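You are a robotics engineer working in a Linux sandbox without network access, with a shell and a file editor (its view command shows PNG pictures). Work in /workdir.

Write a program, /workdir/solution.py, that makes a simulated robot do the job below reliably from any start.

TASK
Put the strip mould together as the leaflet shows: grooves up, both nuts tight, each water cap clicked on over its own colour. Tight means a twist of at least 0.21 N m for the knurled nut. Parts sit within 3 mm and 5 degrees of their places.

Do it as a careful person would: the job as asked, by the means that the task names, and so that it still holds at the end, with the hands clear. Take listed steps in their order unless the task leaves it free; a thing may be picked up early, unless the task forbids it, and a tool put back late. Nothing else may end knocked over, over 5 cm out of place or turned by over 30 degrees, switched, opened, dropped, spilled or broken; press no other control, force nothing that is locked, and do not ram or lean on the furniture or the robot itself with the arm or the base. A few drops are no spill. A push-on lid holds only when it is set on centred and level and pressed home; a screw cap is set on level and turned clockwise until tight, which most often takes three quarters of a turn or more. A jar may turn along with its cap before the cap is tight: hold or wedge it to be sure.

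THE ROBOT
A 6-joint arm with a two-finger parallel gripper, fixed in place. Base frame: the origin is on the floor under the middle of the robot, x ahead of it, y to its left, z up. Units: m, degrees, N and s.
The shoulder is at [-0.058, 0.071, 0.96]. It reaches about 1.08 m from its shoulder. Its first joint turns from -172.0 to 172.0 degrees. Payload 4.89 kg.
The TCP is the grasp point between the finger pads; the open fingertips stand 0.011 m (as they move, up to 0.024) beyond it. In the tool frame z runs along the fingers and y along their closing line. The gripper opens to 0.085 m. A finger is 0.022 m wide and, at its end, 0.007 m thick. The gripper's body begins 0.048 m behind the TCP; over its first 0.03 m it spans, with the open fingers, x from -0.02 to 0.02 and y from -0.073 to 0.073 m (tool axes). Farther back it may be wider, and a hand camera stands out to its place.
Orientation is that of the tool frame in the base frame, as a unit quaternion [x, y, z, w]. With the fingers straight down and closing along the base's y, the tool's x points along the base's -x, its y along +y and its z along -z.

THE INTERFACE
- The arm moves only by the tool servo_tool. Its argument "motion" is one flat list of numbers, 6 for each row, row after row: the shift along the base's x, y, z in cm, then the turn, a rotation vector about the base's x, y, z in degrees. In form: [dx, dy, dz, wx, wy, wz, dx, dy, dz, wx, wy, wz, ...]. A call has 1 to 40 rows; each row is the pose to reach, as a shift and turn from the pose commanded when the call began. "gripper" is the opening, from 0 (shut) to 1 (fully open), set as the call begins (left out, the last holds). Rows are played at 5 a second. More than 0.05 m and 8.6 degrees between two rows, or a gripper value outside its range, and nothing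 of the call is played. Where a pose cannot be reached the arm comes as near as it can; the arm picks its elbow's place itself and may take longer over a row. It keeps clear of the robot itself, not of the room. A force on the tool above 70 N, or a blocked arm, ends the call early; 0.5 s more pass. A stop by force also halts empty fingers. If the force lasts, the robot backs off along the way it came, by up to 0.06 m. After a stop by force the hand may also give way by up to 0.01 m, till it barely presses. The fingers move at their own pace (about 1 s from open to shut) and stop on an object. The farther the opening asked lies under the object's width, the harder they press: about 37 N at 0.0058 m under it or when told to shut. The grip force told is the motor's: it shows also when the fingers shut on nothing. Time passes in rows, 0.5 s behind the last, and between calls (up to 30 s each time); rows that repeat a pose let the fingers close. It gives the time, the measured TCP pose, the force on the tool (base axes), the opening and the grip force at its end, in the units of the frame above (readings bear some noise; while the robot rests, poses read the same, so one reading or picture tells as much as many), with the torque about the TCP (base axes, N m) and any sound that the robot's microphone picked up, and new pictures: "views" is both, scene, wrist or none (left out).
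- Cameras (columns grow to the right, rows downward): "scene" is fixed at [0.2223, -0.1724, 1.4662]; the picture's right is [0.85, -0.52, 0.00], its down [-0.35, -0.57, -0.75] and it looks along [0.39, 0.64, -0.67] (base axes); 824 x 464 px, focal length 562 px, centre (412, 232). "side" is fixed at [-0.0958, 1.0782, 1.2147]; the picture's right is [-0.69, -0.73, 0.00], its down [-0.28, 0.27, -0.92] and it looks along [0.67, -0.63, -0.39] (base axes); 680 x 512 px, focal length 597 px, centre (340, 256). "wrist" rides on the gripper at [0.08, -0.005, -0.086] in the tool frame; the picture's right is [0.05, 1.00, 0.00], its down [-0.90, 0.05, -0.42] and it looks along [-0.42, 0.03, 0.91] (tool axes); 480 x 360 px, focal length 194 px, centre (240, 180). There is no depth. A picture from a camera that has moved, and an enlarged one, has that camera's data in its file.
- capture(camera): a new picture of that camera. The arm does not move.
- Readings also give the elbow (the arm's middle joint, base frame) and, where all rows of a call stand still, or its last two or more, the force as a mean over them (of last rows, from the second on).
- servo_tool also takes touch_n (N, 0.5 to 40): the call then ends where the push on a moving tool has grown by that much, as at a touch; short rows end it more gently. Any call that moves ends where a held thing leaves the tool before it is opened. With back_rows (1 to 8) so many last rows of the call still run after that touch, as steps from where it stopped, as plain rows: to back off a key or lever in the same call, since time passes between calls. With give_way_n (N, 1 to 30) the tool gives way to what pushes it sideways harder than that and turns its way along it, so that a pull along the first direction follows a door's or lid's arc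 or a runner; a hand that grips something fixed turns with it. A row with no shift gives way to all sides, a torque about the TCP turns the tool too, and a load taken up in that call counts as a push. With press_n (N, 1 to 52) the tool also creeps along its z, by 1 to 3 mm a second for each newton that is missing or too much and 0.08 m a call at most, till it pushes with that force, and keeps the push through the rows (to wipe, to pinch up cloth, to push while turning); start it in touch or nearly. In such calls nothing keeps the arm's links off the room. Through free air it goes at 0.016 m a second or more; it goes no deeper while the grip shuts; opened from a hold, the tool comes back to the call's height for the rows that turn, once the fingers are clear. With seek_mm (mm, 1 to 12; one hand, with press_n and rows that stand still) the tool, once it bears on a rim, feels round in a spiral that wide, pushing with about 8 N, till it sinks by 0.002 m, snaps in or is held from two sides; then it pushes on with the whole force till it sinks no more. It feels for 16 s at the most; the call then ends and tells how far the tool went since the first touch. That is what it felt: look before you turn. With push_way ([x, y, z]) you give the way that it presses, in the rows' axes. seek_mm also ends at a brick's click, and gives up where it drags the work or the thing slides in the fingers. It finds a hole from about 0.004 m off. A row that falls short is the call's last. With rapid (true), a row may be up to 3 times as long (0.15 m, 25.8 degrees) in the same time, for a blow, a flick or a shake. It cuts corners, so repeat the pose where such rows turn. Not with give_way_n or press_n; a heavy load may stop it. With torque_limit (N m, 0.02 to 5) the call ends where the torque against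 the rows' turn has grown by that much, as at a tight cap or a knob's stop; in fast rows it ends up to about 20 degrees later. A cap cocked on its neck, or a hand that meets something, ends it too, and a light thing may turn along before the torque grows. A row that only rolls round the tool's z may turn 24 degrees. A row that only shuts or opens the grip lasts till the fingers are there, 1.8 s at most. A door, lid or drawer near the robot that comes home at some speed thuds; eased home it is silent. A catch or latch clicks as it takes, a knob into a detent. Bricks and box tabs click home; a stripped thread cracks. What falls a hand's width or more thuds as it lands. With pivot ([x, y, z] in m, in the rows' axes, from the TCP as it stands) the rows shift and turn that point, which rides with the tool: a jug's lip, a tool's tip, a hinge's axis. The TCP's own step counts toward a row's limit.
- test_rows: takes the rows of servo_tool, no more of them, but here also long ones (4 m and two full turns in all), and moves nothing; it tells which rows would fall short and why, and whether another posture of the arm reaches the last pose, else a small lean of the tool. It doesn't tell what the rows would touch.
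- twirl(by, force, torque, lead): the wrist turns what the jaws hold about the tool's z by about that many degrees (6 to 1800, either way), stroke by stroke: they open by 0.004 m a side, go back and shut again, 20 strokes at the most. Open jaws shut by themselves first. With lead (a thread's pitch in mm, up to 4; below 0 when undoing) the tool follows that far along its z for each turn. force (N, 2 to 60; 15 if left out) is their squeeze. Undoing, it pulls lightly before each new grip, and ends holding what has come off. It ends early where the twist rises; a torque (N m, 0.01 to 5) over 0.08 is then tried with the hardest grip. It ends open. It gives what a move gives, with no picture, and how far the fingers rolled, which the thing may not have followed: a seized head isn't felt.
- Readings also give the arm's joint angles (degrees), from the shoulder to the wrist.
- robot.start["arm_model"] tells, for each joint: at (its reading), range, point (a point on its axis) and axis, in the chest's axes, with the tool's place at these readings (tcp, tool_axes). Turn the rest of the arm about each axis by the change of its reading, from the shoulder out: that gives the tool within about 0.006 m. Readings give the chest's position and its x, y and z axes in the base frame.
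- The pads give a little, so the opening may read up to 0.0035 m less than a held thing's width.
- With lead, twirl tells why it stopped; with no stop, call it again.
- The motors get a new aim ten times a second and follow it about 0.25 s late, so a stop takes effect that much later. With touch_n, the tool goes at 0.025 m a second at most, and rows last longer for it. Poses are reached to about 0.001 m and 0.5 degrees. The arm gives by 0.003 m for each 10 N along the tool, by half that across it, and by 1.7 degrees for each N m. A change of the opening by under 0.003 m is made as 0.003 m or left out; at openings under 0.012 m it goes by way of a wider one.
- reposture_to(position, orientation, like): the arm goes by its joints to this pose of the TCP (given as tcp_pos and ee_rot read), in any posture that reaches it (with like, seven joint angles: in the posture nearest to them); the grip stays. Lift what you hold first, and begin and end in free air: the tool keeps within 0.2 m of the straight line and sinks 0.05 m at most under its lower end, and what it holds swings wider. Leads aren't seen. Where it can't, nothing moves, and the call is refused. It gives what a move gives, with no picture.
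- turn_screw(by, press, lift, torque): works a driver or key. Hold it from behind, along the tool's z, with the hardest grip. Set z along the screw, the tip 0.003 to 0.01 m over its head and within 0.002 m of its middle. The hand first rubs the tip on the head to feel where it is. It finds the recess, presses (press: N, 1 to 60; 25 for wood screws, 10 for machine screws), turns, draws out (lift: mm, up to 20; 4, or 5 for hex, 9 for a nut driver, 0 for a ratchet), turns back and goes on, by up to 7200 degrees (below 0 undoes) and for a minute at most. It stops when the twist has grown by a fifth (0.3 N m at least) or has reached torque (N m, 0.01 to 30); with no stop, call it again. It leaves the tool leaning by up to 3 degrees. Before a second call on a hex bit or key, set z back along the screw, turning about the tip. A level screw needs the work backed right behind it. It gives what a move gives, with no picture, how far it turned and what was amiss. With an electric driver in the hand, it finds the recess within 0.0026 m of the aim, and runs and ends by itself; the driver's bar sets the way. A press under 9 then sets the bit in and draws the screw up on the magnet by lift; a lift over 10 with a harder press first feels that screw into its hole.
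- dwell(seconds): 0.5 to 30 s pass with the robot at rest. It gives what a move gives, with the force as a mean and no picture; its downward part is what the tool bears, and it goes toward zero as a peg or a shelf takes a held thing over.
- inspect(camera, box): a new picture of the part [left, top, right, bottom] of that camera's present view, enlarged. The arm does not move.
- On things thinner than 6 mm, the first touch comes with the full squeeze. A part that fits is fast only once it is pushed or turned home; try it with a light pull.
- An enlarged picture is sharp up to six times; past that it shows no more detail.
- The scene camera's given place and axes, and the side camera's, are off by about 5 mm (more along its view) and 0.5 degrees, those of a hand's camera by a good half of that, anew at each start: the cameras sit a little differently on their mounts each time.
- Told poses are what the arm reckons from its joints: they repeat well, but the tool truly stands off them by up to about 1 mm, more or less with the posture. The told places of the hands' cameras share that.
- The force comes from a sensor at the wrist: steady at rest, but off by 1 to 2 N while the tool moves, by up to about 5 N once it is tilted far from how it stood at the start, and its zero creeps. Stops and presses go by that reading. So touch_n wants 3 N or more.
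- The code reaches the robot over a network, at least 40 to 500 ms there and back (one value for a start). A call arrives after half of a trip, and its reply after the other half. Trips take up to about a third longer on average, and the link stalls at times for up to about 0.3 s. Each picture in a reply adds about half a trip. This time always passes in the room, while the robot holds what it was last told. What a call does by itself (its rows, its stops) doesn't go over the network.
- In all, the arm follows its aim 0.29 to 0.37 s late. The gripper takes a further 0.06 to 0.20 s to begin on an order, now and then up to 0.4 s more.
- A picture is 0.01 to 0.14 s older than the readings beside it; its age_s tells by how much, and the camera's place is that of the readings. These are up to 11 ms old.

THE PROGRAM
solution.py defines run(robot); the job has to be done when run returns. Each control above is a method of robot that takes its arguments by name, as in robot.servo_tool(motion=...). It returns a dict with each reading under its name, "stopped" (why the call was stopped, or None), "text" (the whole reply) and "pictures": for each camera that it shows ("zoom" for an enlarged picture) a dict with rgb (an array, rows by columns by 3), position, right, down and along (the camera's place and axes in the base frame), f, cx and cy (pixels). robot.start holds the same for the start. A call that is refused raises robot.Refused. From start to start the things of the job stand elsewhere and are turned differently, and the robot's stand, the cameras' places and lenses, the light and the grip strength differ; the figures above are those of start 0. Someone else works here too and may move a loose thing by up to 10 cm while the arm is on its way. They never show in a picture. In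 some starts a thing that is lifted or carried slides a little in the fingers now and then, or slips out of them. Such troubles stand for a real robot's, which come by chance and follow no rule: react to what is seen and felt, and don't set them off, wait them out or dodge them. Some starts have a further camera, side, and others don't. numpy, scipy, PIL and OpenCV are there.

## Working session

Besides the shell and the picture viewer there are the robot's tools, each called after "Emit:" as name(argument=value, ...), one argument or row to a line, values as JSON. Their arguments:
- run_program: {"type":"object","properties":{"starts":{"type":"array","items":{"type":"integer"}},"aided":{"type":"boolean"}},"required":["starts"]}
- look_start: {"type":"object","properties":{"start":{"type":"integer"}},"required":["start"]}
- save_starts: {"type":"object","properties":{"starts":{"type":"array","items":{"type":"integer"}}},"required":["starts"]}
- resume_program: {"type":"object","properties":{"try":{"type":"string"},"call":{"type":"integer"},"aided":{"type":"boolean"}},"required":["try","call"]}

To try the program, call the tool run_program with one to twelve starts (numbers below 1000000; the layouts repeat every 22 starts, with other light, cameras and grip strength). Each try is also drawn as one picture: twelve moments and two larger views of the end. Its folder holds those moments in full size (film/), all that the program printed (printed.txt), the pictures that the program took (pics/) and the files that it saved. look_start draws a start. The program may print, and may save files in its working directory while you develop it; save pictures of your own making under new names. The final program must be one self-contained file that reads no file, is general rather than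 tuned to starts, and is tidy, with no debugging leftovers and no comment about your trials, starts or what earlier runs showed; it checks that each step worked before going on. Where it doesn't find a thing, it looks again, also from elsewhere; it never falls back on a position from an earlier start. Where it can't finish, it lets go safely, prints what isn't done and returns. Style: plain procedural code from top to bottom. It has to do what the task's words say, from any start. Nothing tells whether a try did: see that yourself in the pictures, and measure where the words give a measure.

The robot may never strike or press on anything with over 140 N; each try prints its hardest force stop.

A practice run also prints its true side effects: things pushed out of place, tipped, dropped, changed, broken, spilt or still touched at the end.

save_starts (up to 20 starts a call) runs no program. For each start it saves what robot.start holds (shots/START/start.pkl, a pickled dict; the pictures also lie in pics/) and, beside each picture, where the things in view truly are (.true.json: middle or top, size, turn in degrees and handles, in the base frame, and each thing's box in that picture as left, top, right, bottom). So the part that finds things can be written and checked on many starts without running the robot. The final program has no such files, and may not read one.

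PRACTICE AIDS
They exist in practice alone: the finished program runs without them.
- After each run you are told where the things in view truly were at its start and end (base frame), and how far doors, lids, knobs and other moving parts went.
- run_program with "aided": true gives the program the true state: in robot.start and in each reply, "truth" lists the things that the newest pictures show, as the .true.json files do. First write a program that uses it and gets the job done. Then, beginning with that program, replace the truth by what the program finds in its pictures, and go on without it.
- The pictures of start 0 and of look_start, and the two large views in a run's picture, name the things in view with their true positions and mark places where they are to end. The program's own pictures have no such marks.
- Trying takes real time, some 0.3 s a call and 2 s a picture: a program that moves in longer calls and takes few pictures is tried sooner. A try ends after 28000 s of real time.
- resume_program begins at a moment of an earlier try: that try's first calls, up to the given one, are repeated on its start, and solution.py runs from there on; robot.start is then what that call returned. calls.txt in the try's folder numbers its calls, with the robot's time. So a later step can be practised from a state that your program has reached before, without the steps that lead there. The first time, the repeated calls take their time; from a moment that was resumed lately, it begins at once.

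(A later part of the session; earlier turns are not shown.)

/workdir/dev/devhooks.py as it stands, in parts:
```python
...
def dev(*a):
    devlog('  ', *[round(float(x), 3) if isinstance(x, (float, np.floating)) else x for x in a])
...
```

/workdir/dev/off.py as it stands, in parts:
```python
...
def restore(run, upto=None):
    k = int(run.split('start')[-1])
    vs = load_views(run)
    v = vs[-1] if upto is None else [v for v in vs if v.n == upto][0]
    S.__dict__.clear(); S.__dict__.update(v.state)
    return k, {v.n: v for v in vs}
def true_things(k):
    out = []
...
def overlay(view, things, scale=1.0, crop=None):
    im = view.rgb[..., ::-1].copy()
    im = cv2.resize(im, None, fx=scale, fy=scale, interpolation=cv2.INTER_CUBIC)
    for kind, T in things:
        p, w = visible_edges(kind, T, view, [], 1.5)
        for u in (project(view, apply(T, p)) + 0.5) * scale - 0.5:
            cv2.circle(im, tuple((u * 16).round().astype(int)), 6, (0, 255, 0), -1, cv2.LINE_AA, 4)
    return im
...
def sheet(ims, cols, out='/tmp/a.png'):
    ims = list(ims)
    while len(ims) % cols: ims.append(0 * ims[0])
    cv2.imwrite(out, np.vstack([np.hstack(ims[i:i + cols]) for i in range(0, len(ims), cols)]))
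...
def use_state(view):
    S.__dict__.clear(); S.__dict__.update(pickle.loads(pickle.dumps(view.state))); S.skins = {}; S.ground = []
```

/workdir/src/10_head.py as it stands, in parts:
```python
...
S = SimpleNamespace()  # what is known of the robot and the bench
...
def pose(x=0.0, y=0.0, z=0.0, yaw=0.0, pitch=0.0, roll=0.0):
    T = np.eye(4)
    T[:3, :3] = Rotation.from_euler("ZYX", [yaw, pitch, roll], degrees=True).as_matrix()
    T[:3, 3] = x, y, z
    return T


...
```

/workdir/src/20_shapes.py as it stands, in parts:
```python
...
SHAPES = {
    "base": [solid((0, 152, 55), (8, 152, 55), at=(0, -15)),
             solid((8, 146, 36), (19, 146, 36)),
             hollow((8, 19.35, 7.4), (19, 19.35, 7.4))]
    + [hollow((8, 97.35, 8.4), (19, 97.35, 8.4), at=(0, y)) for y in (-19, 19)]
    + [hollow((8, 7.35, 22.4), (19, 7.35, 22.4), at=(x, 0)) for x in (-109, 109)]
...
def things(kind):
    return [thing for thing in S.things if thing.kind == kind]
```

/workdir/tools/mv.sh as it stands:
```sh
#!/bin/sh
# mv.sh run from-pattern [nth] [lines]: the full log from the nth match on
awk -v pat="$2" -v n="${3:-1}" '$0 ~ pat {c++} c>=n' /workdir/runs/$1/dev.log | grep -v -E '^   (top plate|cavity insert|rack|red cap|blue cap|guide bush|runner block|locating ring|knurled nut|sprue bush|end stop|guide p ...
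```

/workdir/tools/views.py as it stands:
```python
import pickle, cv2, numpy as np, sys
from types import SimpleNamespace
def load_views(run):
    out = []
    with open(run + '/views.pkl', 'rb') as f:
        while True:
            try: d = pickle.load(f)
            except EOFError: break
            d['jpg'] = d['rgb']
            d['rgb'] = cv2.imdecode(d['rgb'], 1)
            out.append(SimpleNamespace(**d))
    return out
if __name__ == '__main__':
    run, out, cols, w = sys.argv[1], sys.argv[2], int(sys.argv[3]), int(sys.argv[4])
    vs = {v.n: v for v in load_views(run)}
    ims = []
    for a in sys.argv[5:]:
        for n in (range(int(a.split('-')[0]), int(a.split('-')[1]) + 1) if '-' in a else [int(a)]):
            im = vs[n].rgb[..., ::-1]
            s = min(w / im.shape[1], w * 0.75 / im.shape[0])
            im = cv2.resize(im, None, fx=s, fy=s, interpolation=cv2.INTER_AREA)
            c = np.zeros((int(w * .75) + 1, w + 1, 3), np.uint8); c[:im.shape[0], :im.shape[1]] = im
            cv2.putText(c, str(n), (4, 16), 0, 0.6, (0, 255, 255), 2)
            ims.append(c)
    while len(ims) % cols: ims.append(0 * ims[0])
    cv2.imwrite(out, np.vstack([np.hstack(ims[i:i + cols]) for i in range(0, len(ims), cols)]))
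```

View /tmp/a.png

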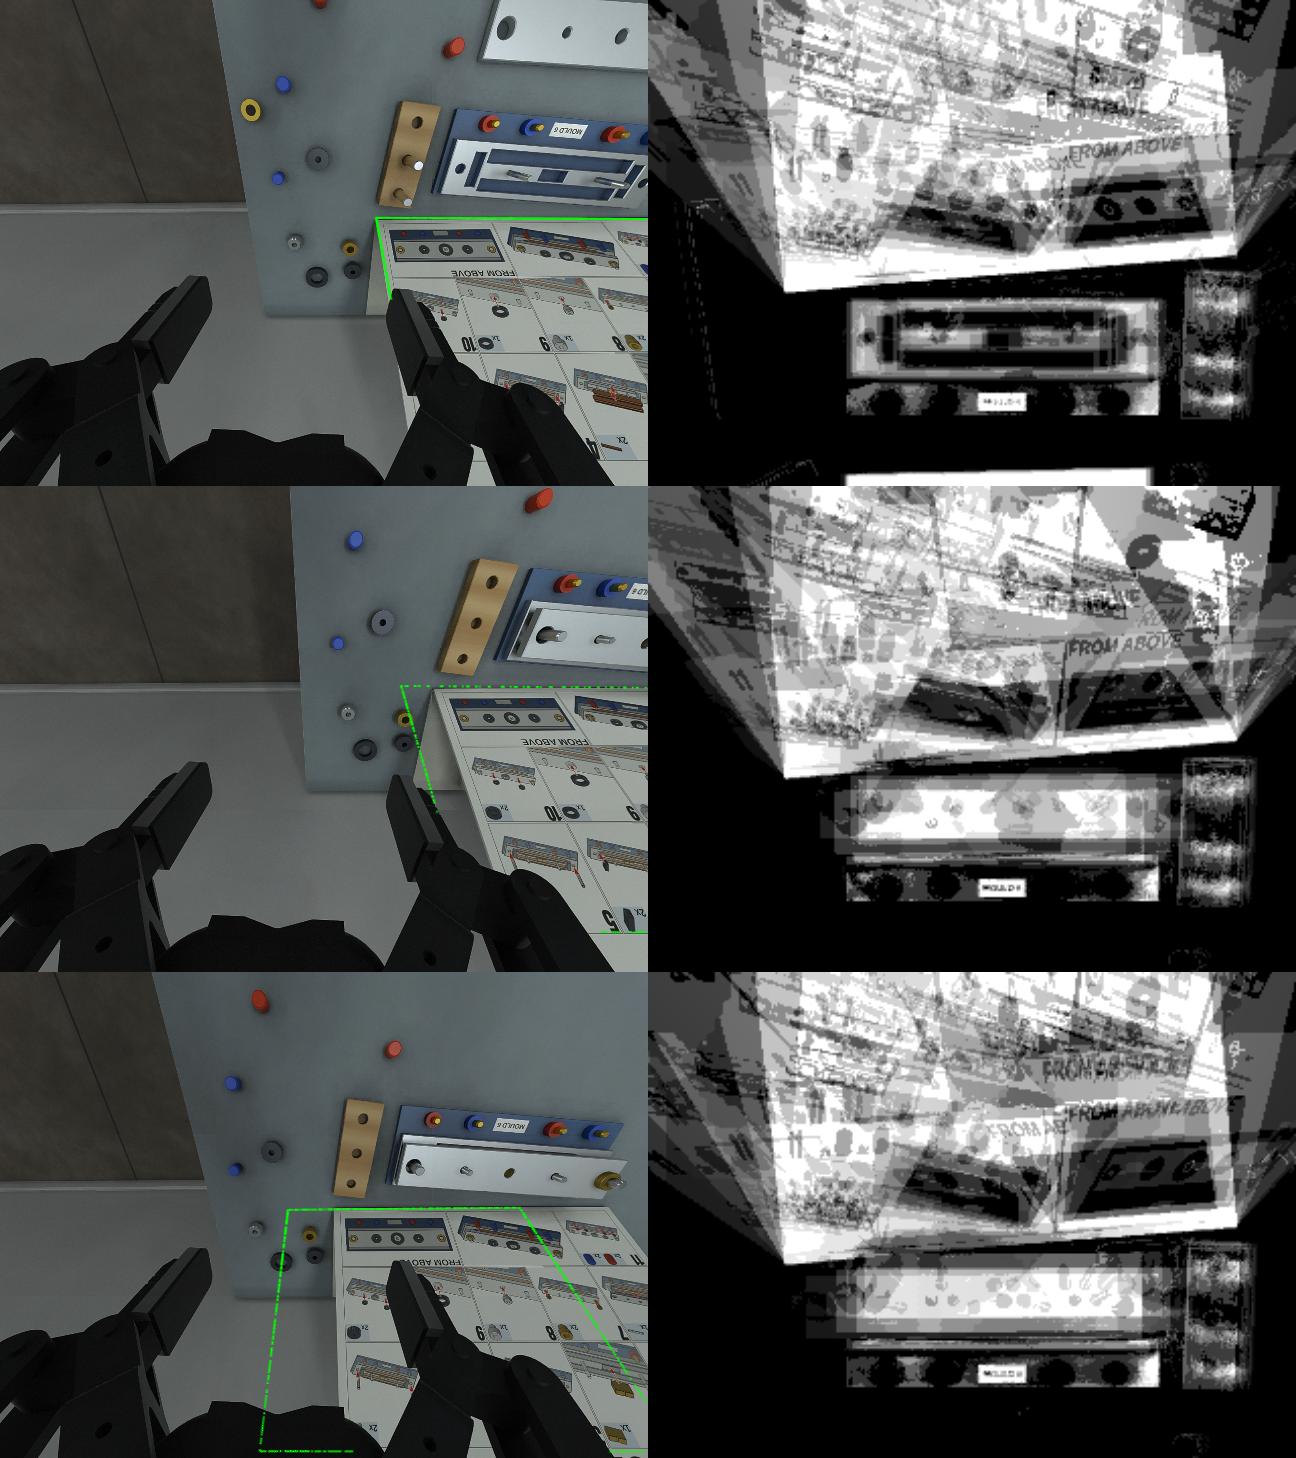

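```bash
cd /workdir && cat > dev/t8.py <<'EOF'
exec(open('/workdir/dev/off.py').read())
k, vs = restore('runs/012_start1')
ims=[]
for n in (21,22,23):
    v=vs[n]; use_state(v)
    th=S.held or min(things('cavity insert'),key=lambda t:norm(t.pose[:3,3]-S.hand[:3,3]))
    T=S.hand@S.grip if S.held else th.pose
    ims.append(overlay(v,[(th.kind,T)],0.7))
sheet(ims,3)
EOF
python3 dev/t8.py
```

```text
Traceback (most recent call last):
  File "/workdir/dev/t8.py", line 8, in <module>
    ims.append(overlay(v,[(th.kind,T)],0.7))
               ~~~~~~~^^^^^^^^^^^^^^^^^^^^^
  File "<string>", line 25, in overlay
  File "/workdir/src/40_vision.py", line 104, in visible_edges
    keep &= ~hidden(view, world)
             ~~~~~~^^^^^^^^^^^^^
  File "/workdir/src/40_vision.py", line 94, in hidden
    covered |= (a[2] * b[:, 2] < 0) & (outside("leaflet", crossing) < 8)
                                       ~~~~~~~^^^^^^^^^^^^^^^^^^^^^
  File "/workdir/src/20_shapes.py", line 49, in outside
    for at, levels, is_solid in SHAPES[kind]:
                                ~~~~~~^^^^^^
KeyError: 'leaflet'
```

View /tmp/a.png

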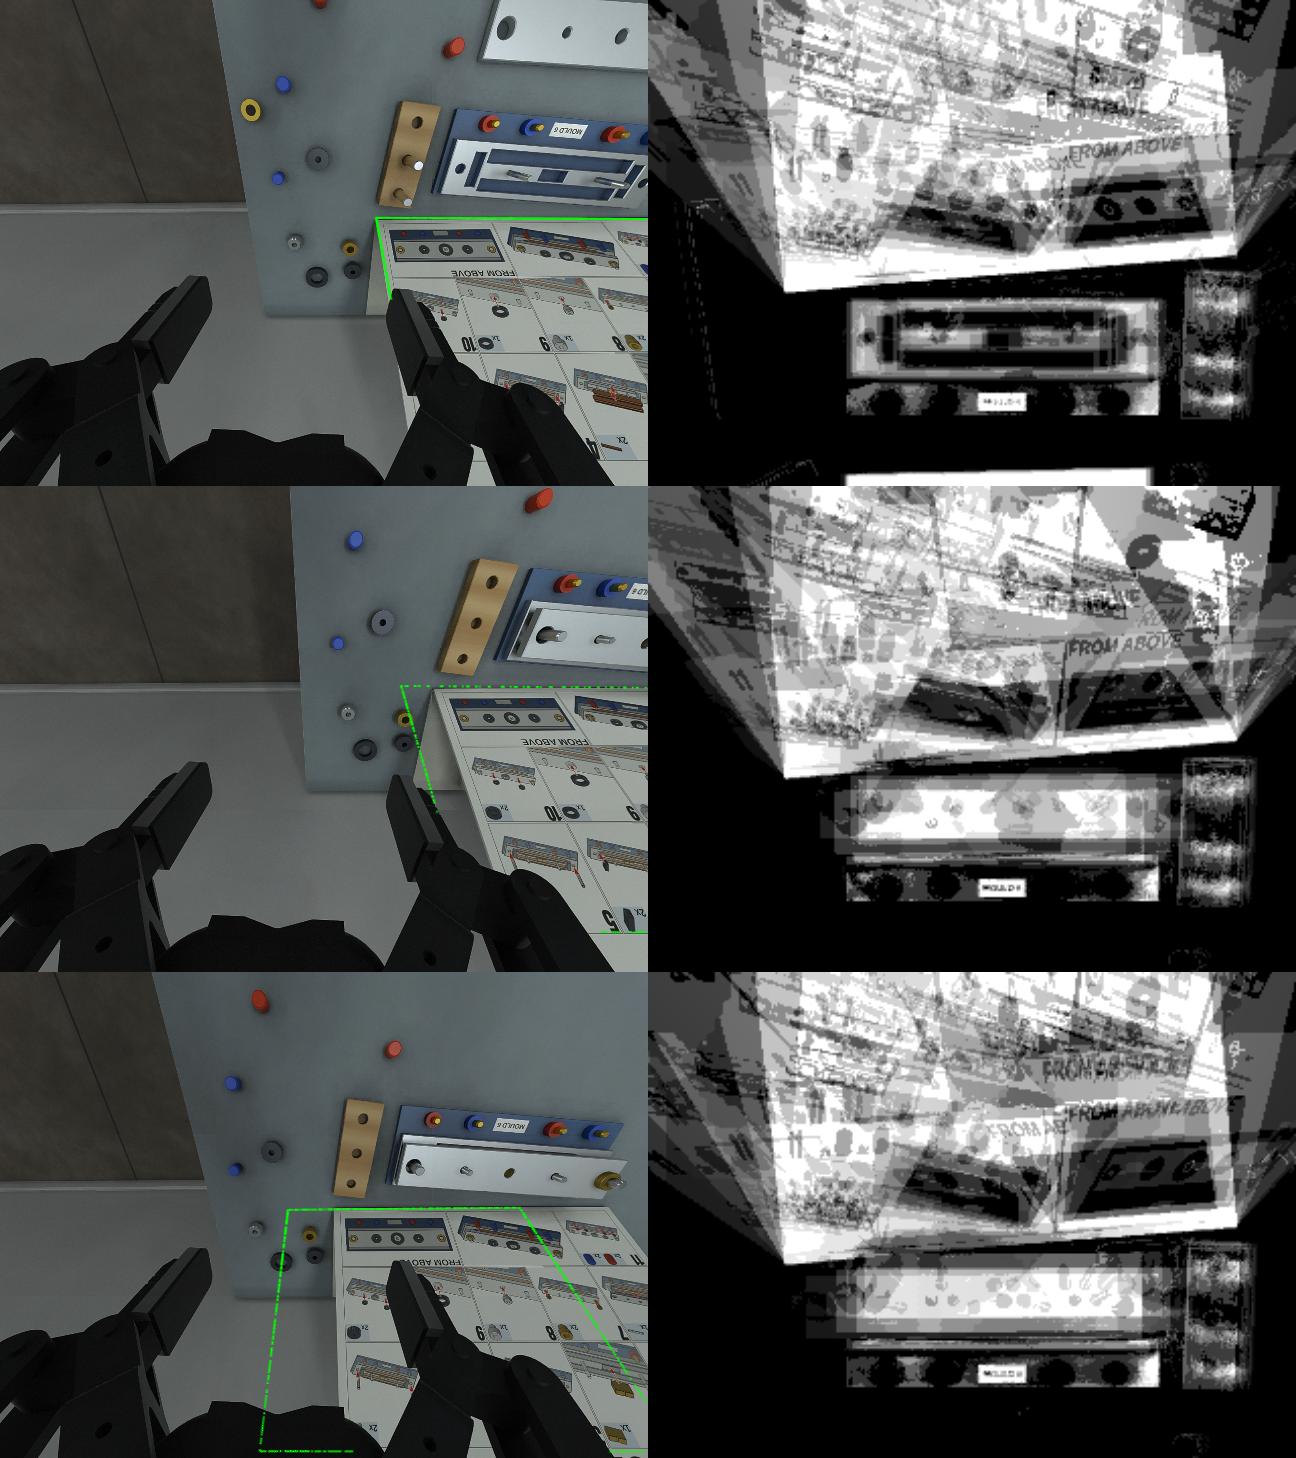

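```bash
cd /workdir && python3 - <<'EOF'
p='dev/off.py'
s=open(p).read()
s=s.replace("    S.__dict__.clear(); S.__dict__.update(v.state)\n","    S.__dict__.clear(); S.__dict__.update(v.state)\n    if glob.glob(run + '/stock.pkl'): SHAPES['leaflet'] = pickle.load(open(run + '/stock.pkl', 'rb'))[1]['leaflet']\n")
open(p,'w').write(s)
EOF
python3 dev/t8.py && echo ok
```

```text
ok
```

View /tmp/a.png

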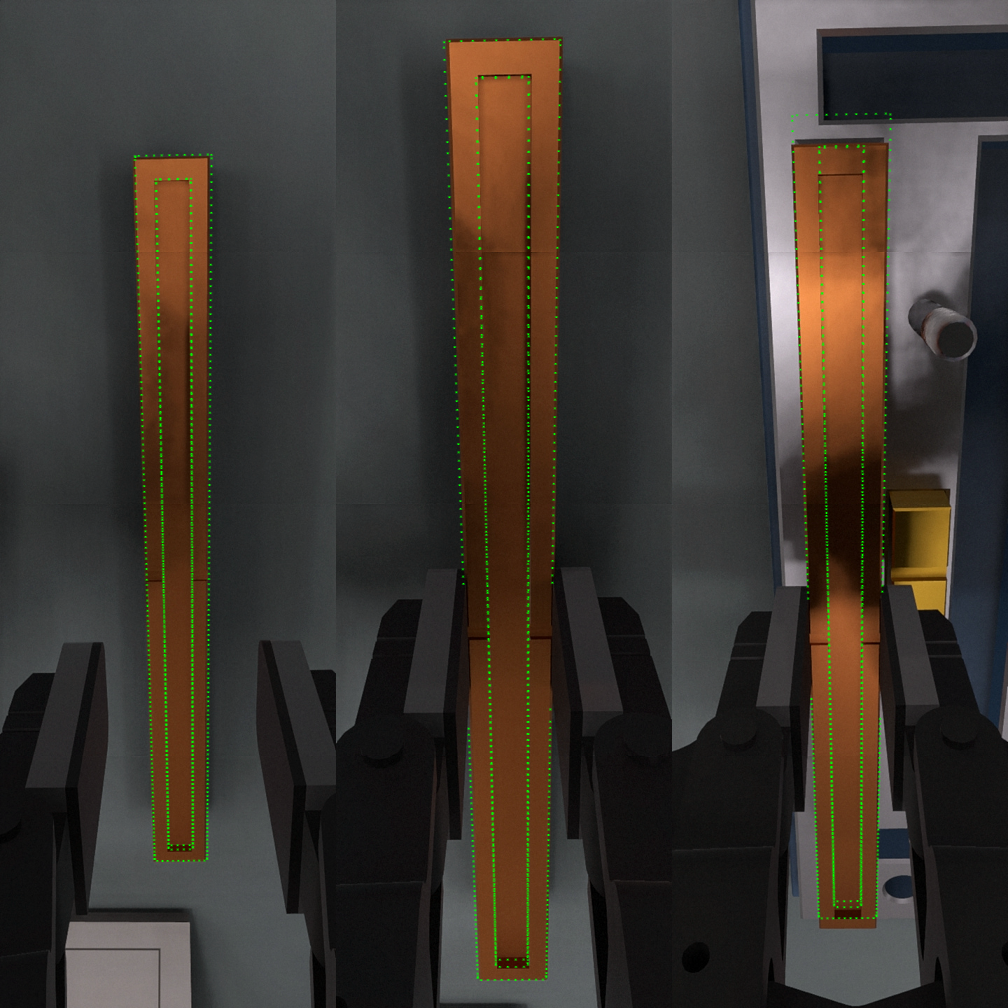

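```bash
cd /workdir && cat > tools/stats.py <<'EOF'
import sys,re,glob,numpy as np,collections
np.set_printoptions(suppress=True,precision=2,linewidth=200)
num=lambda s:[float(x) for x in re.findall(r'-?\d+\.?\d*(?:e-?\d+)?',s)]
D=collections.defaultdict(list)
for f in sorted(sum([glob.glob('/workdir/runs/%s*/dev.log'%a) for a in sys.argv[1:]],[])):
    name=f.split('/')[-2]; view=0
    for l in open(f):
        w=l.split()
        if not w: continue
        if w[0]=='view': view=int(w[1])
        if w[0] in('load','there','seated','LOWERED','PRESSED'):
            D[w[0],' '.join(w[1:3]).replace('blue','red')].append((num(' '.join(w[3:])),name,view))
        if w[0]=='base' and len(num(l))==7: D['base',''].append((num(l),name,view))
for key in sorted(D):
    a=np.array([r[0] for r in D[key]])
    if key[0]=='load':
        print(*key,len(a),'kept min %.2f'%a[:,0].min(),'|d|max',abs(a[:,1:3]).max(0),'gain med/max %.2f %.2f'%(np.median(a[:,7]-a[:,0]),(a[:,7]-a[:,0]).max()))
        for r in D[key]:
            v=np.array(r[0])
            if v[7]-v[0]>0.12 or abs(v[[8,10]]).max()>2.5: print('      ',r[1],r[2],v[0],v[7],v[8:])
    elif key[0] in('there','seated','base'): print(*key,len(a),'score min %.2f'%a[:,0].min(),'|d|max',abs(a[:,[1,2,6]]).max(0))
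    elif key[0]=='LOWERED': print(*key,a[:,4].round(1))
    else: print(*key,[tuple(x) for x in a.round(1).tolist()])
EOF
python3 tools/stats.py 012 | cut -c1-260; grep -B6 -A6 'arm was stopped' runs/012_start5/dev.log | sed 's/  */ /g' | cut -c1-300
```

```text
LOWERED cavity insert [ 9.6  8.2  9.  10.4  9.   8.8  9.2  9.4  8.8  7.5  6.3  7.7  7.2  7.5  7.6  7.6  7.6  7.3  7.   8.2  8.2]
LOWERED end stop [ 0.   0.6  0.1 -0.4  0.4  0.2 -0.8 -0.3 -0.   0.1 -0.2  9.2  9.6  8.9  0.1 -0.2  0. ]
LOWERED guide bush [ 0.   0.1  0.4 -0.2 -0.2 -0.1 -0.  -0.1 -0.3  0.1  0.2 -0.3]
LOWERED guide pillar [-0.1 -0.1  0.  -0.1  0.3  0.1 -0.5  0.  -0.  -0.3  0.1 -0.  -0.2 -0.1]
LOWERED knurled nut [9.  9.2 9.3 9.1 8.3 8.2 7.3 7.3 7.8 8.1]
LOWERED locating ring [0.1 0.2 0.1 0.  0.3]
LOWERED red cap [0.7 0.7 1.3 0.8 0.6 0.8 0.6 0.6 0.8 0.6 0.7 0.7 0.8 0.9 0.8 0.3 0.8 0.7]
LOWERED runner block [-0.2 -0.2  0.1 -0.2 -0.2  0.   0.2 -0. ]
LOWERED sprue bush [-0.1  0.1 -0.   0.2  0.1]
LOWERED top plate [-1.2  0.6 -0.1 -0.3  0.1 -1.8 -0. ]
PRESSED cavity insert [(15.0, -0.2), (15.0, -0.2), (15.0, 6.1), (30.0, 6.0), (15.0, -0.1), (15.0, -0.1), (15.0, -0.2), (15.0, -0.3), (15.0, -0.1), (15.0, -0.2), (15.0, -0.4), (15.0, -0.3), (15.0, -0.3), (15.0, -0.2), (15.0, 0.1), (15.0, -0.1)]
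PRESSED red cap [(25.0, 0.4), (38.0, -0.7), (25.0, 0.4), (38.0, -0.6), (25.0, -0.4), (25.0, -0.5), (25.0, 0.3), (38.0, -0.5), (25.0, 0.4), (38.0, -0.5), (25.0, -0.5), (25.0, -0.6), (25.0, 0.2), (38.0, -0.9), (25.0, -0.7), (25.0, -0.6), (25.0, 0.9), (38.0, -0.8
base  117 score min 0.33 |d|max [1.19 0.91 0.39]
load cavity insert 25 kept min 0.49 |d|max [1.5  0.76] gain med/max 0.01 0.07
       012_start1 23 0.595 0.645 [-3.9  -0.18 -0.37  0.23  0.16 -0.11]
       012_start1 25 0.587 0.631 [-3.9  -0.15 -0.42 -0.    0.05  0.06]
       012_start1 27 0.578 0.648 [-3.62 -0.07 -0.46 -0.2  -0.79 -0.05]
       012_start1 29 0.552 0.62 [-3.16 -0.   -0.18  0.1  -0.73  0.06]
       012_start1 31 0.564 0.629 [-3.46  0.05 -0.61 -0.07 -0.62  0.01]
       012_start1 33 0.584 0.645 [-4.47 -0.09 -0.45  0.06 -0.68 -0.13]
       012_start2 27 0.547 0.479 [ 0.85  0.16  6.56 -0.69  1.46  0.13]
       012_start5 27 0.49 0.408 [-12.27   0.54  -6.13  -1.5   -3.08   0.44]
       012_start7 28 0.605 0.602 [ 5.28 -0.04  2.49 -0.23  0.22 -0.09]
load end stop 22 kept min 0.56 |d|max [0.72 0.67] gain med/max 0.06 0.31
       012_start0 43 0.557 0.774 [ 0.05 -0.29 -0.43 -0.29 -1.4  -0.19]
       012_start2 47 0.759 0.89 [-0.3  -0.06  0.46 -0.18 -0.6  -0.31]
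       012_start3 38 0.563 0.874 [ 1.21  0.33 -2.14  0.24 -2.03  0.28]
       012_start4 33 0.596 0.773 [-0.93  0.21  0.91 -0.29 -0.74 -0.09]
       012_start4 38 0.728 0.86 [-0.13  0.37  0.48 -0.25 -0.61 -0.19]
       012_start5 47 0.714 0.736 [ 2.67 -0.85 -2.44 -0.29  1.65 -0.19]
       012_start5 52 0.845 0.686 [ -3.52  -0.15  -2.56  -1.05 -14.19   0.19]
load guide bush 14 kept min 0.55 |d|max [0.39 0.43] gain med/max 0.07 0.18
       012_start5 75 0.576 0.715 [ 0.07  0.43  0.3   0.07  2.01 -0.  ]
       012_start5 80 0.552 0.73 [ 0.28 -0.07  0.24 -0.23  1.53  0.07]
load guide pillar 14 kept min 0.55 |d|max [0.98 0.98] gain med/max 0.00 0.07
       012_start0 48 0.737 0.555 [ 4.62  0.13  5.64  0.51 10.97  0.05]
       012_start3 46 0.739 0.531 [ 3.4  -0.91  5.33  0.5  10.83  0.05]
       012_start4 43 0.547 0.471 [ 7.    0.86 -3.62 -1.08  3.82 -0.04]
       012_start5 60 0.698 0.514 [ 5.84  0.23  3.01 -0.32 11.7  -0.03]
       012_start7 54 0.832 0.591 [ 7.53  0.22 -3.96 -0.22  3.73 -0.01]
load knurled nut 12 kept min 0.49 |d|max [0.68 0.58] gain med/max 0.10 0.15
       012_start2 87 0.55 0.675 [-0.33  0.16  0.31 -0.04  1.48 -0.  ]
       012_start4 78 0.493 0.641 [0.16 0.21 0.52 0.08 1.43 0.  ]
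       012_start4 83 0.49 0.613 [ 0.25 -0.24  0.59  0.13  1.43 -0.  ]
load locating ring 5 kept min 0.53 |d|max [0.34 0.27] gain med/max 0.01 0.03
load red cap 19 kept min 0.56 |d|max [0.51 0.67] gain med/max 0.07 0.13
       012_start0 106 0.592 0.724 [ 0.86  0.11 -1.13  0.38  0.4  -0.  ]
load runner block 8 kept min 0.58 |d|max [0.56 0.67] gain med/max 0.05 0.09
load sprue bush 5 kept min 0.68 |d|max [0.33 0.44] gain med/max 0.01 0.06
load top plate 7 kept min 0.27 |d|max [0.73 0.5 ] gain med/max 0.11 0.25
       012_start0 58 0.411 0.535 [-1.78  0.43  1.32  0.03 -0.59 -0.47]
       012_start5 70 0.274 0.521 [ 0.29  0.58  2.97 -1.74  0.39 -0.16]
       012_start6 62 0.389 0.519 [-0.49  0.06  2.23 -0.14 -0.04 -0.33]
seated cavity insert 14 score min 0.41 |d|max [0.78 0.61 0.61]
seated end stop 14 score min 0.71 |d|max [0.64 0.39 0.25]
seated guide bush 12 score min 0.69 |d|max [0.81 0.71 0.  ]
seated guide pillar 14 score min 0.64 |d|max [0.4  0.58 0.  ]
seated knurled nut 10 score min 0.51 |d|max [0.47 0.37 0.  ]
seated locating ring 5 score min 0.64 |d|max [0.34 0.2  0.  ]
seated red cap 17 score min 0.56 |d|max [0.38 0.63 0.  ]
seated runner block 8 score min 0.47 |d|max [0.61 0.6  1.16]
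seated sprue bush 5 score min 0.76 |d|max [0.32 0.52 0.  ]
seated top plate 7 score min 0.51 |d|max [0.6  0.68 0.36]
there cavity insert 38 score min 0.42 |d|max [2.15 6.02 0.17]
there end stop 38 score min 0.33 |d|max [1.19 1.33 0.77]
there guide bush 29 score min 0.43 |d|max [1.36 2.23 0.  ]
there guide pillar 28 score min 0.50 |d|max [0.83 1.03 0.  ]
there knurled nut 24 score min 0.45 |d|max [1.2  0.96 0.  ]
there locating ring 10 score min 0.49 |d|max [0.6  0.85 0.  ]
there red cap 38 score min 0.54 |d|max [0.84 1.01 0.  ]
there runner block 16 score min 0.48 |d|max [0.57 1.04 1.75]
there sprue bush 10 score min 0.66 |d|max [0.67 1.16 0.  ]
there top plate 14 score min 0.33 |d|max [1.16 1.62 0.41]
 view 29 (1440, 480) f 819 real 211
 there cavity insert 0.557 [-0.01 0.59 0. 0. 0. 0.02]
 grip 0.049 [-0.46 -0.32 0.21 0. -0. 0.03]
 mv t=260 n=2 {} p [-201.4 -174.3 48.9] err [-0.3 0.05 1.68 0.11 0.04 0.04] F [-0.4 -0.4 0.1] T [ 0.04 -0.07 -0.03] w 16.4 g 0
 travel rise 45 stops 2
 mv t=264 n=17 {} p [-201.5 -174.3 51.2] err [-201.92 -154.93 -16.26 0. 0. -55.97] F [-0.6 -0.3 1. ] T [ 0.04 -0.06 -0.02] w 0.0 g 19 stopped in row 1: the held thing left the tool; the commanded pose is now the measured one
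TROUBLE the arm was stopped on its way
===== cavity insert [ 0. -19.]
 mv t=266 n=5 {} p [-201.5 -174.2 51.2] err [-0.02 0.1 0. 0. 0. 0. ] F [-0.5 -0.2 0.8] T [ 0.02 -0.07 -0.04] w 0.0 g 18
 mv t=268 n=4 {} p [-201.6 -174.2 81.1] err [-0.1 -0.02 -0.1 0. 0. 0. ] F [-0.2 -0.4 0. ] T [ 0.06 -0.03 -0.04] w 0.0 g 19
 travel rise 0 stops 2
 mv t=271 n=10 {} p [-183.5 -183. 200. ] err [0.08 0.06 0. 0. 0. 0. ] F [-0.6 0.2 0.7] T [-0.05 -0.07 -0.01] w 0.0 g 19
 mv t=273 n=4 {'gripper': 1.0} p [-156.6 -196.5 279.9] err [ 0.09 -0.08 -0.1 0.17 0.19 0. ] F [-0.3 -0.1 0.3] T [ 0.01 -0.04 -0.04] w 85.1 g 0
```

```bash
cd /workdir && tools/mv.sh 012_start5 '===== end stop' 2 70 | sed -n '/^ plan/,/seated/p' | cut -c1-200 | grep -v 'n=1 {}' | head -44; grep -A12 '===== top' runs/012_*/dev.log | grep -E 'grip ' | sed 's/  */ /g'
```

```text
 plan 0 5.447
 travel rise 0 stops 2
 mv t=481 n=20 {'gripper': 0.66} p [-200. -175.5 85.4] err [ 0.27 -0.16 0.1 -0.03 0.16 0.01] F [-0.5 -0.1 0.2] T [-0.01 -0.07 0.01] w 56.3 g 0
 view 53 (360, 480) f 983
 there end stop 0.806 [-0.02 -0.11 0. 0. 0. -0.1 ]
 mv t=485 n=11 {'touch_n': 6} p [-199.8 -175.6 35.7] err [ 0.5 -0.12 0.4 -0.03 0.16 0.11] F [-0.2 -0.3 0.8] T [ 0.03 -0.02 -0.01] w 56.3 g 0
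 mv t=488 n=1 {'gripper': 0.0} p [-199.8 -175.5 35.7] err [ 0.48 -0.03 0.4 -0.03 0.16 0.11] F [-0.2 -0.1 0.9] T [-0.02 -0.04 -0.01] w 44.1 g 23
 view 54 (360, 480) f 983
 there end stop 0.663 [ 0.26 0.12 0. 0. -0. -0.09]
 grip -0.041 [-0.07 -0.04 0.4 -0.01 0.16 0.2 ]
 mv t=490 n=2 {} p [-199.8 -175.4 43.1] err [ 0.44 0.07 -0.22 -0.03 0.15 0.1 ] F [-0.4 -0.2 -0.5] T [ 0.01 -0.04 -0.03] w 44.1 g 22
 travel rise 45 stops 2
 mv t=496 n=18 {} p [109.7 0.2 63.9] err [ 0.2 0.24 0.14 -0.02 -0. 0.18] F [-0.4 -0.3 0.3] T [ 0.01 -0.05 -0.01] w 44.1 g 22
 view 55 (360, 480) f 819
 load end stop 0.797 [-0.22 0. 0.02 -0.02 -0.13 -0.11] 0.883 [-0.53 0.01 0.26 -0.14 -0.56 -0.21]
 view 56 (720, 960) f 655
 base 0.365 [ 0.64 0.04 -0.03 0. 0. -0.04]
 mv t=504 n=9 {'touch_n': 10} p [109.2 -0.1 43.8] err [-0.42 -0.08 2.06 -0.04 0.13 -0.15] F [ 0.4 -1.9 5. ] T [ 0.1 -0.07 -0.02] w 44.1 g 22
 LOWERED end stop (0, 0) [-0.42 -0.08 0.06 -0.04 0.13 -0.15]
 mv t=506 n=1 {'gripper': 0.613} p [109.2 -0.1 43.8] err [-0.42 -0.08 2.06 -0.04 0.13 -0.15] F [-0.4 -0.4 1.5] T [ 0.06 -0.04 0. ] w 52.8 g 0
 mv t=508 n=5 {} p [109.2 -0.1 87. ] err [-0.43 -0.06 0.16 -0.04 0.12 -0.14] F [-0.2 0.3 0.3] T [-0.07 -0.02 -0.03] w 52.8 g 0
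 view 57 (360, 480) f 983
 seated end stop 0.791 [-0.24 0.13 -0.02 0. -0. -0.03]
 plan 6 15.153
 travel rise 0 stops 2
 mv t=513 n=14 {'gripper': 0.282} p [272.2 129.9 114.1] err [ 0.18 -0.61 0.03 0.06 0.17 0.11] F [-0.2 -0.4 0.8] T [ 0.05 -0.02 -0.03] w 23.4 g 0
 view 58 (360, 480) f 983
 there guide pillar 0.569 [0.2 0.34 0. 0. 0. 0. ]
 mv t=517 n=11 {'touch_n': 6} p [270. 135.8 64.4] err [-0.45 -0.05 0.06 -0.05 0.14 0.11] F [-0.4 -0.6 1.6] T [ 0.02 -0.06 -0.02] w 23.4 g 0
 mv t=519 n=1 {'gripper': 0.0} p [269.9 135.7 64.3] err [-0.55 -0.06 -0.04 -0.05 0.14 0.11] F [-0.5 -0.5 1.6] T [ 0. -0.08 -0.03] w 11.9 g 23
 view 59 (360, 480) f 655
 there guide pillar 0.584 [0.2 0.24 0. 0. 0. 0. ]
 grip 0.044 [-0.04 -0.35 -0.04 0.16 -0. 0.1 ]
 mv t=521 n=5 {} p [269.7 135.8 81.8] err [-0.74 0.01 -0.54 -0.05 0.14 0.11] F [-0.1 -0.5 -0.1] T [ 0.05 -0.02 -0.04] w 11.9 g 23
 travel rise 20 stops 2
 mv t=527 n=16 {} p [-129. -2.3 88.3] err [-0.23 -0.32 -0.05 -0.07 0.05 -0.11] F [-0. -0.4 0.6] T [ 0.03 -0.01 0.02] w 11.9 g 23
 view 60 (360, 480) f 655
 load guide pillar 0.698 [ 0.98 0.1 -0. -0.17 0.02 0. ] 0.514 [ 5.84 0.23 3.01 -0.32 11.7 -0.03]
 view 61 (720, 960) f 655
 base 0.541 [-0.13 -0.32 -0.07 0. 0. 0.04]
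 mv t=534 n=9 {'touch_n': 10} p [-129.4 -1.3 68.4] err [ 0.04 -0.01 1.99 0.01 -0. -0.04] F [ 0.3 -0.7 4.8] T [-0.03 0.01 0. ] w 11.9 g 23
 LOWERED guide pillar (0, 0) [ 0.04 -0.01 -0.01 0.01 -0. -0.04]
 mv t=536 n=1 {'gripper': 0.234} p [-129.4 -1.3 68.4] err [ 0.04 -0.01 1.99 0.06 -0.11 -0.04] F [-0. 0.4 1.2] T [-0.07 0.03 0.01] w 19.9 g 0
 mv t=538 n=5 {} p [-126.2 -4.9 111.5] err [-0.09 -0.21 0.24 0.06 -0.1 -0.04] F [0.1 0.4 1.2] T [-0.08 0.02 -0.02] w 19.9 g 0
runs/012_start0/dev.log- grip 0.211 [ 0.95 -0.1 0.31 -0.16 -0.01 0.48]
runs/012_start2/dev.log- grip 0.231 [-0.33 -0.1 -0.1 -0.25 -0.07 0.33]
runs/012_start3/dev.log- grip 0.237 [1.08 0.61 0.49 0. 0.16 0.03]
runs/012_start4/dev.log- grip 0.057 [-0.25 -0.16 0.25 -0.16 0.01 0.54]
runs/012_start5/dev.log- grip 0.12 [-0.34 0.15 -0.08 -0.16 0.01 0.22]
runs/012_start6/dev.log- grip 0.06 [ 0.78 0.2 0.4 -0.16 -0.01 0.36]
runs/012_start7/dev.log- grip 0.036 [-0.85 -0.37 0.06 -0. -0. -0.05]
```

```bash
cd /workdir && tools/mv.sh 012_start5 '===== end stop' 1 90 | sed -n '1,/seated/p' | cut -c1-200 | grep -v -E 'n=1 \{\}|travel|^ base' | tail -36
```

```text
 bring end stop 8 [0. 0. 0.] 0.0 4 5.456 [-209. -81.] [-201. -175.]
 mv t=403 n=11 {'gripper': 0.306} p [-202. -87.9 76.3] err [ 0.02 -0.05 -0.19 0.06 0.06 0.21] F [-0.2 -0. 1.1] T [-0.01 -0.02 -0.01] w 25.9 g 0
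 view 42 (360, 480) f 819
 there end stop 0.785 [0.35 0.19 0. 0. 0. 0.07]
 mv t=406 n=10 {'touch_n': 6} p [-206.5 -83. 27.2] err [ 0.06 -0.2 0.23 0.06 0.06 0.15] F [ 0.2 -0.4 1.1] T [ 0.03 0.02 -0.02] w 25.9 g 0
 mv t=408 n=1 {'gripper': 0.0} p [-206.6 -83.1 27.4] err [-0.02 -0.31 0.43 0.06 0.06 0.15] F [ 0.1 -0.6 1.3] T [ 0.04 0.01 -0.02] w 14.0 g 22
 view 43 (360, 480) f 655
 there end stop 0.515 [ 0.25 0.34 0. -0. 0. 0.1 ]
 grip -0.045 [-0.16 -0.42 0.46 0.01 0.09 0.05]
 mv t=410 n=2 {} p [-206.9 -82.7 34.8] err [-0.3 0.16 -0.2 0.06 0.06 0.14] F [ 0.4 -0.4 -0.2] T [ 0.03 0.05 -0.03] w 14.0 g 23
 mv t=413 n=7 {} p [-198.8 -178.3 54.4] err [-0.06 -0.04 0. 0. 0. 0.16] F [-0.1 -0.5 -0.4] T [-0.01 -0.05 -0.03] w 14.0 g 22
 view 44 (360, 480) f 491
 load end stop 0.619 [-0.72 -0.09 0.01 -0.6 -0.05 -0.07] 0.577 [ 0.49 -0.04 -1.45 -0.99 2.55 -0.03]
 mv t=418 n=9 {'touch_n': 5} p [-198.7 -178.9 27.5] err [-0.19 0.13 1.7 -0.09 0.12 -0.19] F [-0.7 0.6 2.9] T [-0.06 -0.05 -0.01] w 14.0 g 23
 mv t=420 n=1 {'gripper': 0.282} p [-198.7 -178.9 27.4] err [-0.19 0.13 1.6 -0.09 0.12 -0.19] F [-0.5 0.1 1.7] T [-0.03 -0.05 0. ] w 24.5 g 0
 mv t=422 n=5 {} p [-194.6 -184. 70.1] err [-0.26 -0.24 -0.34 -0.09 0.11 -0.18] F [-0.3 -0.5 0.9] T [ 0.06 -0.03 -0.04] w 24.5 g 0
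 plan 0 5.275
 mv t=427 n=18 {'gripper': 0.66} p [-200.5 -175.5 85.4] err [ 0.46 -0.13 0.1 0.33 -0.1 -0.21] F [-0.1 -0.6 1.2] T [ 0.09 -0.01 -0.01] w 56.3 g 0
 view 45 (360, 480) f 983
 there end stop 0.796 [ 0.04 -0.65 0. 0. 0. -0.33]
 mv t=431 n=11 {'touch_n': 6} p [-201.1 -175.9 35.7] err [-0.12 0.13 0.4 0.25 0.04 0.12] F [-0.6 0.3 0.9] T [-0.06 -0.08 0. ] w 56.3 g 0
 mv t=433 n=1 {'gripper': 0.0} p [-201.1 -176. 35.7] err [-0.1 0.03 0.4 0.22 -0.07 0.12] F [-0.6 0. 1.1] T [-0.03 -0.12 -0.01] w 44.1 g 23
 view 46 (360, 480) f 983
 there end stop 0.647 [-0.14 0.07 0. -0. 0. -0.11]
 grip -0.041 [-0.13 -0.13 0.4 -0.1 -0.2 0.23]
 mv t=435 n=2 {} p [-201.1 -176.1 43.1] err [-0.18 -0.09 -0.22 0.21 -0.07 0.11] F [-0.6 -0.5 -0.7] T [ 0.06 -0.09 -0.03] w 44.1 g 23
 mv t=439 n=11 {} p [-109.2 -0.1 64. ] err [ 0.12 0.12 0.24 0.17 -0.18 0.06] F [-0.6 -0.1 -0.3] T [-0.01 -0.07 -0.01] w 44.1 g 23
 view 47 (360, 480) f 819
 load end stop 0.714 [-0.05 -0.06 0.02 -0.15 -0.11 -0.05] 0.736 [ 2.67 -0.85 -2.44 -0.29 1.65 -0.19]
 view 48 (720, 960) f 655
 mv t=446 n=9 {'touch_n': 10} p [-109.2 -0.4 43.7] err [ 0.2 -0. 1.96 -0.07 0. 0.03] F [ 0.9 -1.3 4.7] T [ 0.1 0.05 -0.01] w 44.1 g 23
 LOWERED end stop (0, 0) [ 0.2 -0. -0.04 -0.07 0. 0.03]
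 mv t=448 n=1 {'gripper': 0.613} p [-109.3 -0.2 41.9] err [ 0.07 0.18 0.16 -0.07 0. 0.03] F [0.2 0.2 2.2] T [-0.07 0.02 0. ] w 52.8 g 0
 mv t=450 n=5 {} p [-109. -0.8 86.3] err [ 0.62 -0.29 -0.45 -0.07 0. 0.03] F [ 0. -0.2 0.5] T [ 0.01 0.03 -0.03] w 52.8 g 0
 view 49 (360, 480) f 983
 seated end stop 0.875 [ 0.64 -0.04 0.01 0. 0. 0.1 ]
```

```bash
cd /workdir && f=$(grep -l -E 'LOWERED end stop .* 9\.[0-9]' runs/012_*/dev.log); echo $f; grep -B14 -A12 -m1 -E 'LOWERED end stop .* 9\.[0-9]' $f | sed 's/  */ /g' | cut -c1-200;  grep -A22 -m1 -E 'LOWERED end stop .* 8\.[0-9]' $f | sed 's/  */ /g' | cut -c1-200 | grep -E 'LOWERED|load|base|seated'
```

```text
runs/012_start6/dev.log
 mv t=282 n=10 {'touch_n': 6} p [-265.1 16.3 34.6] err [-0.2 -0.39 -0.41 -0.01 0.16 0.02] F [ 0.2 -0.4 0. ] T [0.04 0.02 0. ] w 54.8 g 0
 mv t=284 n=1 {'gripper': 0.0} p [-265.1 16.3 34.7] err [-0.2 -0.39 -0.31 -0.01 0.16 0.02] F [ 0.2 -0.2 0.2] T [0.02 0.05 0. ] w 42.0 g 28
 view 40 (360, 480) f 1134 real 241
 there end stop 0.723 [-0.46 0.01 0. 0. 0. 0.03]
 grip -0.067 [-0.05 -0.12 -0.31 -0.03 0.16 -0.01]
 mv t=286 n=2 {} p [-265.3 16.6 42.4] err [-0.37 -0.15 -0.6 -0.01 0.15 0.02] F [ 0.2 -0.1 -1.5] T [0. 0.04 0. ] w 42.0 g 29
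 travel rise 20 stops 4
 mv t=291 n=19 {} p [104.2 0.2 61.4] err [-0.2 0.39 -0.42 0.13 -0.17 -0.04] F [ 0.8 -0.5 -0.8] T [0.06 0.12 0.02] w 42.0 g 29
 view 41 (360, 480) f 945 real 246
 load end stop 0.775 [-0.04 0.31 0. 0. -0.11 -0.04] 0.839 [-0.15 0.31 -0.07 0.01 -0.71 -0.04]
 view 42 (720, 960) f 756 real 249
 base 0.495 [ 0.35 0.08 -0.02 0. 0. 0.03]
 mv t=295 n=1 {} p [104.2 0.9 56.9] err [-0.14 0.71 0.07 -0.03 -0.05 -0.03] F [ 0.3 -0.5 -1. ] T [0.06 0.04 0. ] w 42.0 g 28
 mv t=297 n=9 {'touch_n': 10} p [103.8 0.5 51.5] err [-0.58 0.36 11.15 -0.03 -0.05 -0.03] F [ 0.2 -0.3 -1.1] T [ 0.01 0.03 -0.01] w 42.0 g 28 stopped in row 7: the force on the tool changed by as much
 LOWERED end stop (0, 0) [-0.58 0.36 9.15 -0.03 -0.05 -0.03]
 mv t=298 n=3 {} p [103.7 0.3 59. ] err [-0.6 0.16 0.17 -0.03 -0.05 -0.03] F [ 0.3 -0.1 -1.7] T [ 0.01 0.05 -0.01] w 42.0 g 28
 view 43 (360, 480) f 945 real 253
 load end stop 0.816 [ 0.21 -0.1 0.01 0.13 -0.11 -0.04] 0.878 [ 0.09 -0.12 -0. 0.25 -0.59 0.04]
 view 44 (720, 960) f 756 real 255
 base 0.46 [-0.02 0.02 -0.03 0. 0. -0.01]
 mv t=302 n=1 {} p [104.1 0.4 57.6] err [0. 0.25 0.77 0.26 0.05 0.02] F [ 0.7 0. -1.6] T [ 0. 0.1 -0.01] w 42.0 g 29
 mv t=304 n=9 {'touch_n': 10} p [103.9 0.4 52. ] err [-0.2 0.28 11.64 0.26 0.05 0.02] F [ 0.4 -0.4 -0.7] T [0. 0.03 0. ] w 42.0 g 28 stopped in row 7: the force on the tool changed by as much as was a
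 LOWERED end stop (0, 0) [-0.2 0.28 9.64 0.26 0.05 0.02]
 mv t=306 n=3 {} p [103.9 0.3 58.2] err [-0.11 0.17 -0.63 0.1 0.06 0.02] F [ 0.1 -0.2 -1.3] T [ 0.02 0.01 -0.02] w 42.0 g 29
 view 45 (360, 480) f 945 real 259
 load end stop 0.834 [-0.22 -0.02 0. 0.1 -0.08 0.03] 0.875 [-0.23 -0.03 -0.13 0.24 -0.49 0.13]
 view 46 (720, 960) f 756 real 261
 LOWERED end stop (1.2, 0) [-1.41 0.16 8.94 -0.14 -0.17 -0.03]
 load end stop 0.856 [-0.27 -0.16 0. -0.05 -0.06 0.03] 0.882 [-0.29 -0.17 -0.08 -0.08 -0.37 0. ]
 base 0.457 [-0.33 -0.03 -0.02 0. 0. 0.03]
 LOWERED end stop (-1.2, 0) [ 0.76 0.17 0.14 0.05 -0.2 -0.08]
 seated end stop 0.763 [ 0.22 -0.06 0.09 -0. 0. 0.04]
```

```bash
cd /workdir && grep -E '^   end stop|STOCK' runs/012_start2/dev.log | sed 's/  */ /g' | head -30; grep -E 'there end stop 0.[34]' runs/012_*/dev.log; grep -E 'there top plate 0.[34]' runs/012_*/dev.log; for k in 0 1 2 3 4 5 6 7; do awk '/STOCK/{exit} /^   (top plate|cavity insert|red cap|blue cap|guide bush|runner block|locating ring|knurled nut|sprue bush|end stop) /{ if ($4>0.3) printf "%s%s:%.2f ", substr($1,1,1), substr($2,1,2), $4} /^   pillars/{printf "%s",$0}' runs/012_start$k/dev.log; echo; done
```

```text
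 end stop 0.565 0.566 [-197. -241.] 0.486
 end stop 0.845 0.237 [-389. -104.] 0.388
 end stop 0.852 0.229 [-417. -42.] 0.37
 end stop 0.752 0.253 [-407. -227.] 0.35
 end stop 0.591 0.232 [-171. 188.] 0.329
 end stop 0.709 0.23 [-397. -274.] 0.328
 end stop 0.809 0.212 [-517. -188.] 0.324
 end stop 0.811 0.227 [-530. -129.] 0.317
 end stop 0.647 0.363 [374. -13.] 0.473
 end stop 0.647 0.363 [367. -33.] 0.472
 end stop 0.868 0.338 [211. 244.] 0.407
 end stop 0.868 0.338 [232. 247.] 0.407
 end stop 0.845 0.237 [-389. -103.] 0.391
 end stop 0.852 0.233 [-417. -41.] 0.378
 end stop 0.794 0.253 [-387. -95.] 0.37
 STOCK lacking {'end stop': 1} []
 end stop 0.679 0.56 [370. -26.] 0.583
 end stop 0.834 0.264 [-389. -102.] 0.401
 end stop 0.82 0.219 [-521. -187.] 0.355
 end stop 0.857 0.237 [-422. -38.] 0.353
 end stop 0.734 0.274 [-411. -226.] 0.349
 end stop 0.825 0.244 [-535. -77.] 0.341
 end stop 0.807 0.216 [-532. -128.] 0.333
 STOCK lacking {} []
runs/012_start2/dev.log:   there end stop 0.476 [ 0.02 -0.1   0.   -0.   -0.   -0.  ]
runs/012_start3/dev.log:   there end stop 0.326 [-0.17  0.72  0.    0.    0.    0.23]
runs/012_start0/dev.log:   there top plate 0.447 [-1.16 -0.13  0.    0.    0.   -0.01]
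runs/012_start0/dev.log:   there top plate 0.335 [ 1.12  0.15  0.   -0.   -0.   -0.39]
runs/012_start2/dev.log:   there top plate 0.494 [-0.39 -0.86  0.    0.    0.    0.01]
runs/012_start2/dev.log:   there top plate 0.398 [ 0.16  0.15  0.   -0.    0.   -0.29]
runs/012_start3/dev.log:   there top plate 0.49 [-1.01  0.01  0.    0.    0.   -0.31]
runs/012_start3/dev.log:   there top plate 0.334 [ 0.64 -0.61  0.   -0.   -0.   -0.02]
runs/012_start4/dev.log:   there top plate 0.49 [-0.29 -1.62  0.    0.    0.    0.04]
runs/012_start4/dev.log:   there top plate 0.359 [-0.03  0.18  0.    0.   -0.   -0.41]
runs/012_start5/dev.log:   there top plate 0.442 [ 0.1  -0.5   0.    0.    0.    0.17]
runs/012_start5/dev.log:   there top plate 0.373 [-0.23 -0.14  0.    0.   -0.   -0.12]
runs/012_start6/dev.log:   there top plate 0.483 [-0.78  0.28  0.    0.    0.   -0.  ]
runs/012_start6/dev.log:   there top plate 0.364 [ 0.65 -0.14  0.   -0.   -0.   -0.35]
runs/012_start7/dev.log:   there top plate 0.489 [-0.35 -0.61  0.    0.    0.    0.13]
runs/012_start7/dev.log:   there top plate 0.467 [-0.66  0.35  0.    0.    0.   -0.04]
tpl:0.46 cin:0.67 cin:0.59 cin:0.43 cin:0.32 rca:0.73 rca:0.67 bca:0.86 bca:0.81 bca:0.32 bca:0.31 gbu:0.58 gbu:0.67 rbl:0.64 lri:0.68 knu:0.65 knu:0.66 sbu:0.52 est:0.74 est:0.67 est:0.35    pillars [0.16, 0.54, 0.6]
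tpl:0.51 cin:0.60 cin:0.50 cin:0.42 cin:0.40 rca:0.67 rca:0.67 bca:0.68 bca:0.64 bca:0.33 bca:0.38 gbu:0.67 gbu:0.66 rbl:0.65 rbl:0.34 rbl:0.33 lri:0.76 knu:0.63 knu:0.59 sbu:0.51 est:0.70 est:0.67 est:0.33 est:0.41    pillars [0.18, 0.48, 0.5]
tpl:0.44 cin:0.65 cin:0.64 cin:0.34 cin:0.33 cin:0.35 cin:0.32 rca:0.67 rca:0.61 bca:0.68 bca:0.59 bca:0.30 gbu:0.56 gbu:0.59 rbl:0.53 rbl:0.31 lri:0.76 knu:0.60 knu:0.57 sbu:0.48 est:0.57    pillars [0.47, 0.48, 0.22]est:0.36 est:0.36 est:0.34 est:0.34 
tpl:0.34 cin:0.49 cin:0.45 rca:0.72 rca:0.68 bca:0.63 bca:0.62 gbu:0.55 gbu:0.69 rbl:0.59 lri:0.68 knu:0.56 knu:0.62 sbu:0.59 est:0.71 est:0.71 est:0.65    pillars [0.18, 0.53, 0.55]
tpl:0.40 cin:0.49 cin:0.57 rca:0.60 rca:0.63 bca:0.56 bca:0.56 bca:0.33 bca:0.37 gbu:0.59 gbu:0.53 rbl:0.52 lri:0.54 knu:0.61 knu:0.56 sbu:0.40 est:0.71 est:0.54 est:0.30    pillars [0.12, 0.42, 0.43]
tpl:0.52 cin:0.64 cin:0.44 cin:0.33 cin:0.31 rca:0.66 rca:0.65 bca:0.69 bca:0.68 bca:0.32 bca:0.31 bca:0.32 gbu:0.60 gbu:0.60 rbl:0.68 rbl:0.32 lri:0.56 knu:0.58 knu:0.54 sbu:0.49 est:0.72 est:0.63 est:0.31    pillars [0.45, 0.46, 0.17]
tpl:0.44 cin:0.66 cin:0.63 cin:0.35 cin:0.35 cin:0.37 cin:0.34 cin:0.32 rca:0.74 rca:0.73 bca:0.73 bca:0.74 gbu:0.68 gbu:0.70 rbl:0.69 rbl:0.37 lri:0.79 knu:0.67 knu:0.63 sbu:0.53 est:0.72 est:0.68    pillars [0.58, 0.54, 0.21]
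tpl:0.41 tpl:0.32 cin:0.55 cin:0.63 cin:0.35 cin:0.34 rca:0.68 rca:0.75 bca:0.76 bca:0.77 bca:0.32 gbu:0.68 gbu:0.69 rbl:0.60 rbl:0.37 lri:0.76 knu:0.67 knu:0.62 sbu:0.58 est:0.80 est:0.66    pillars [0.19, 0.58, 0.61]
```

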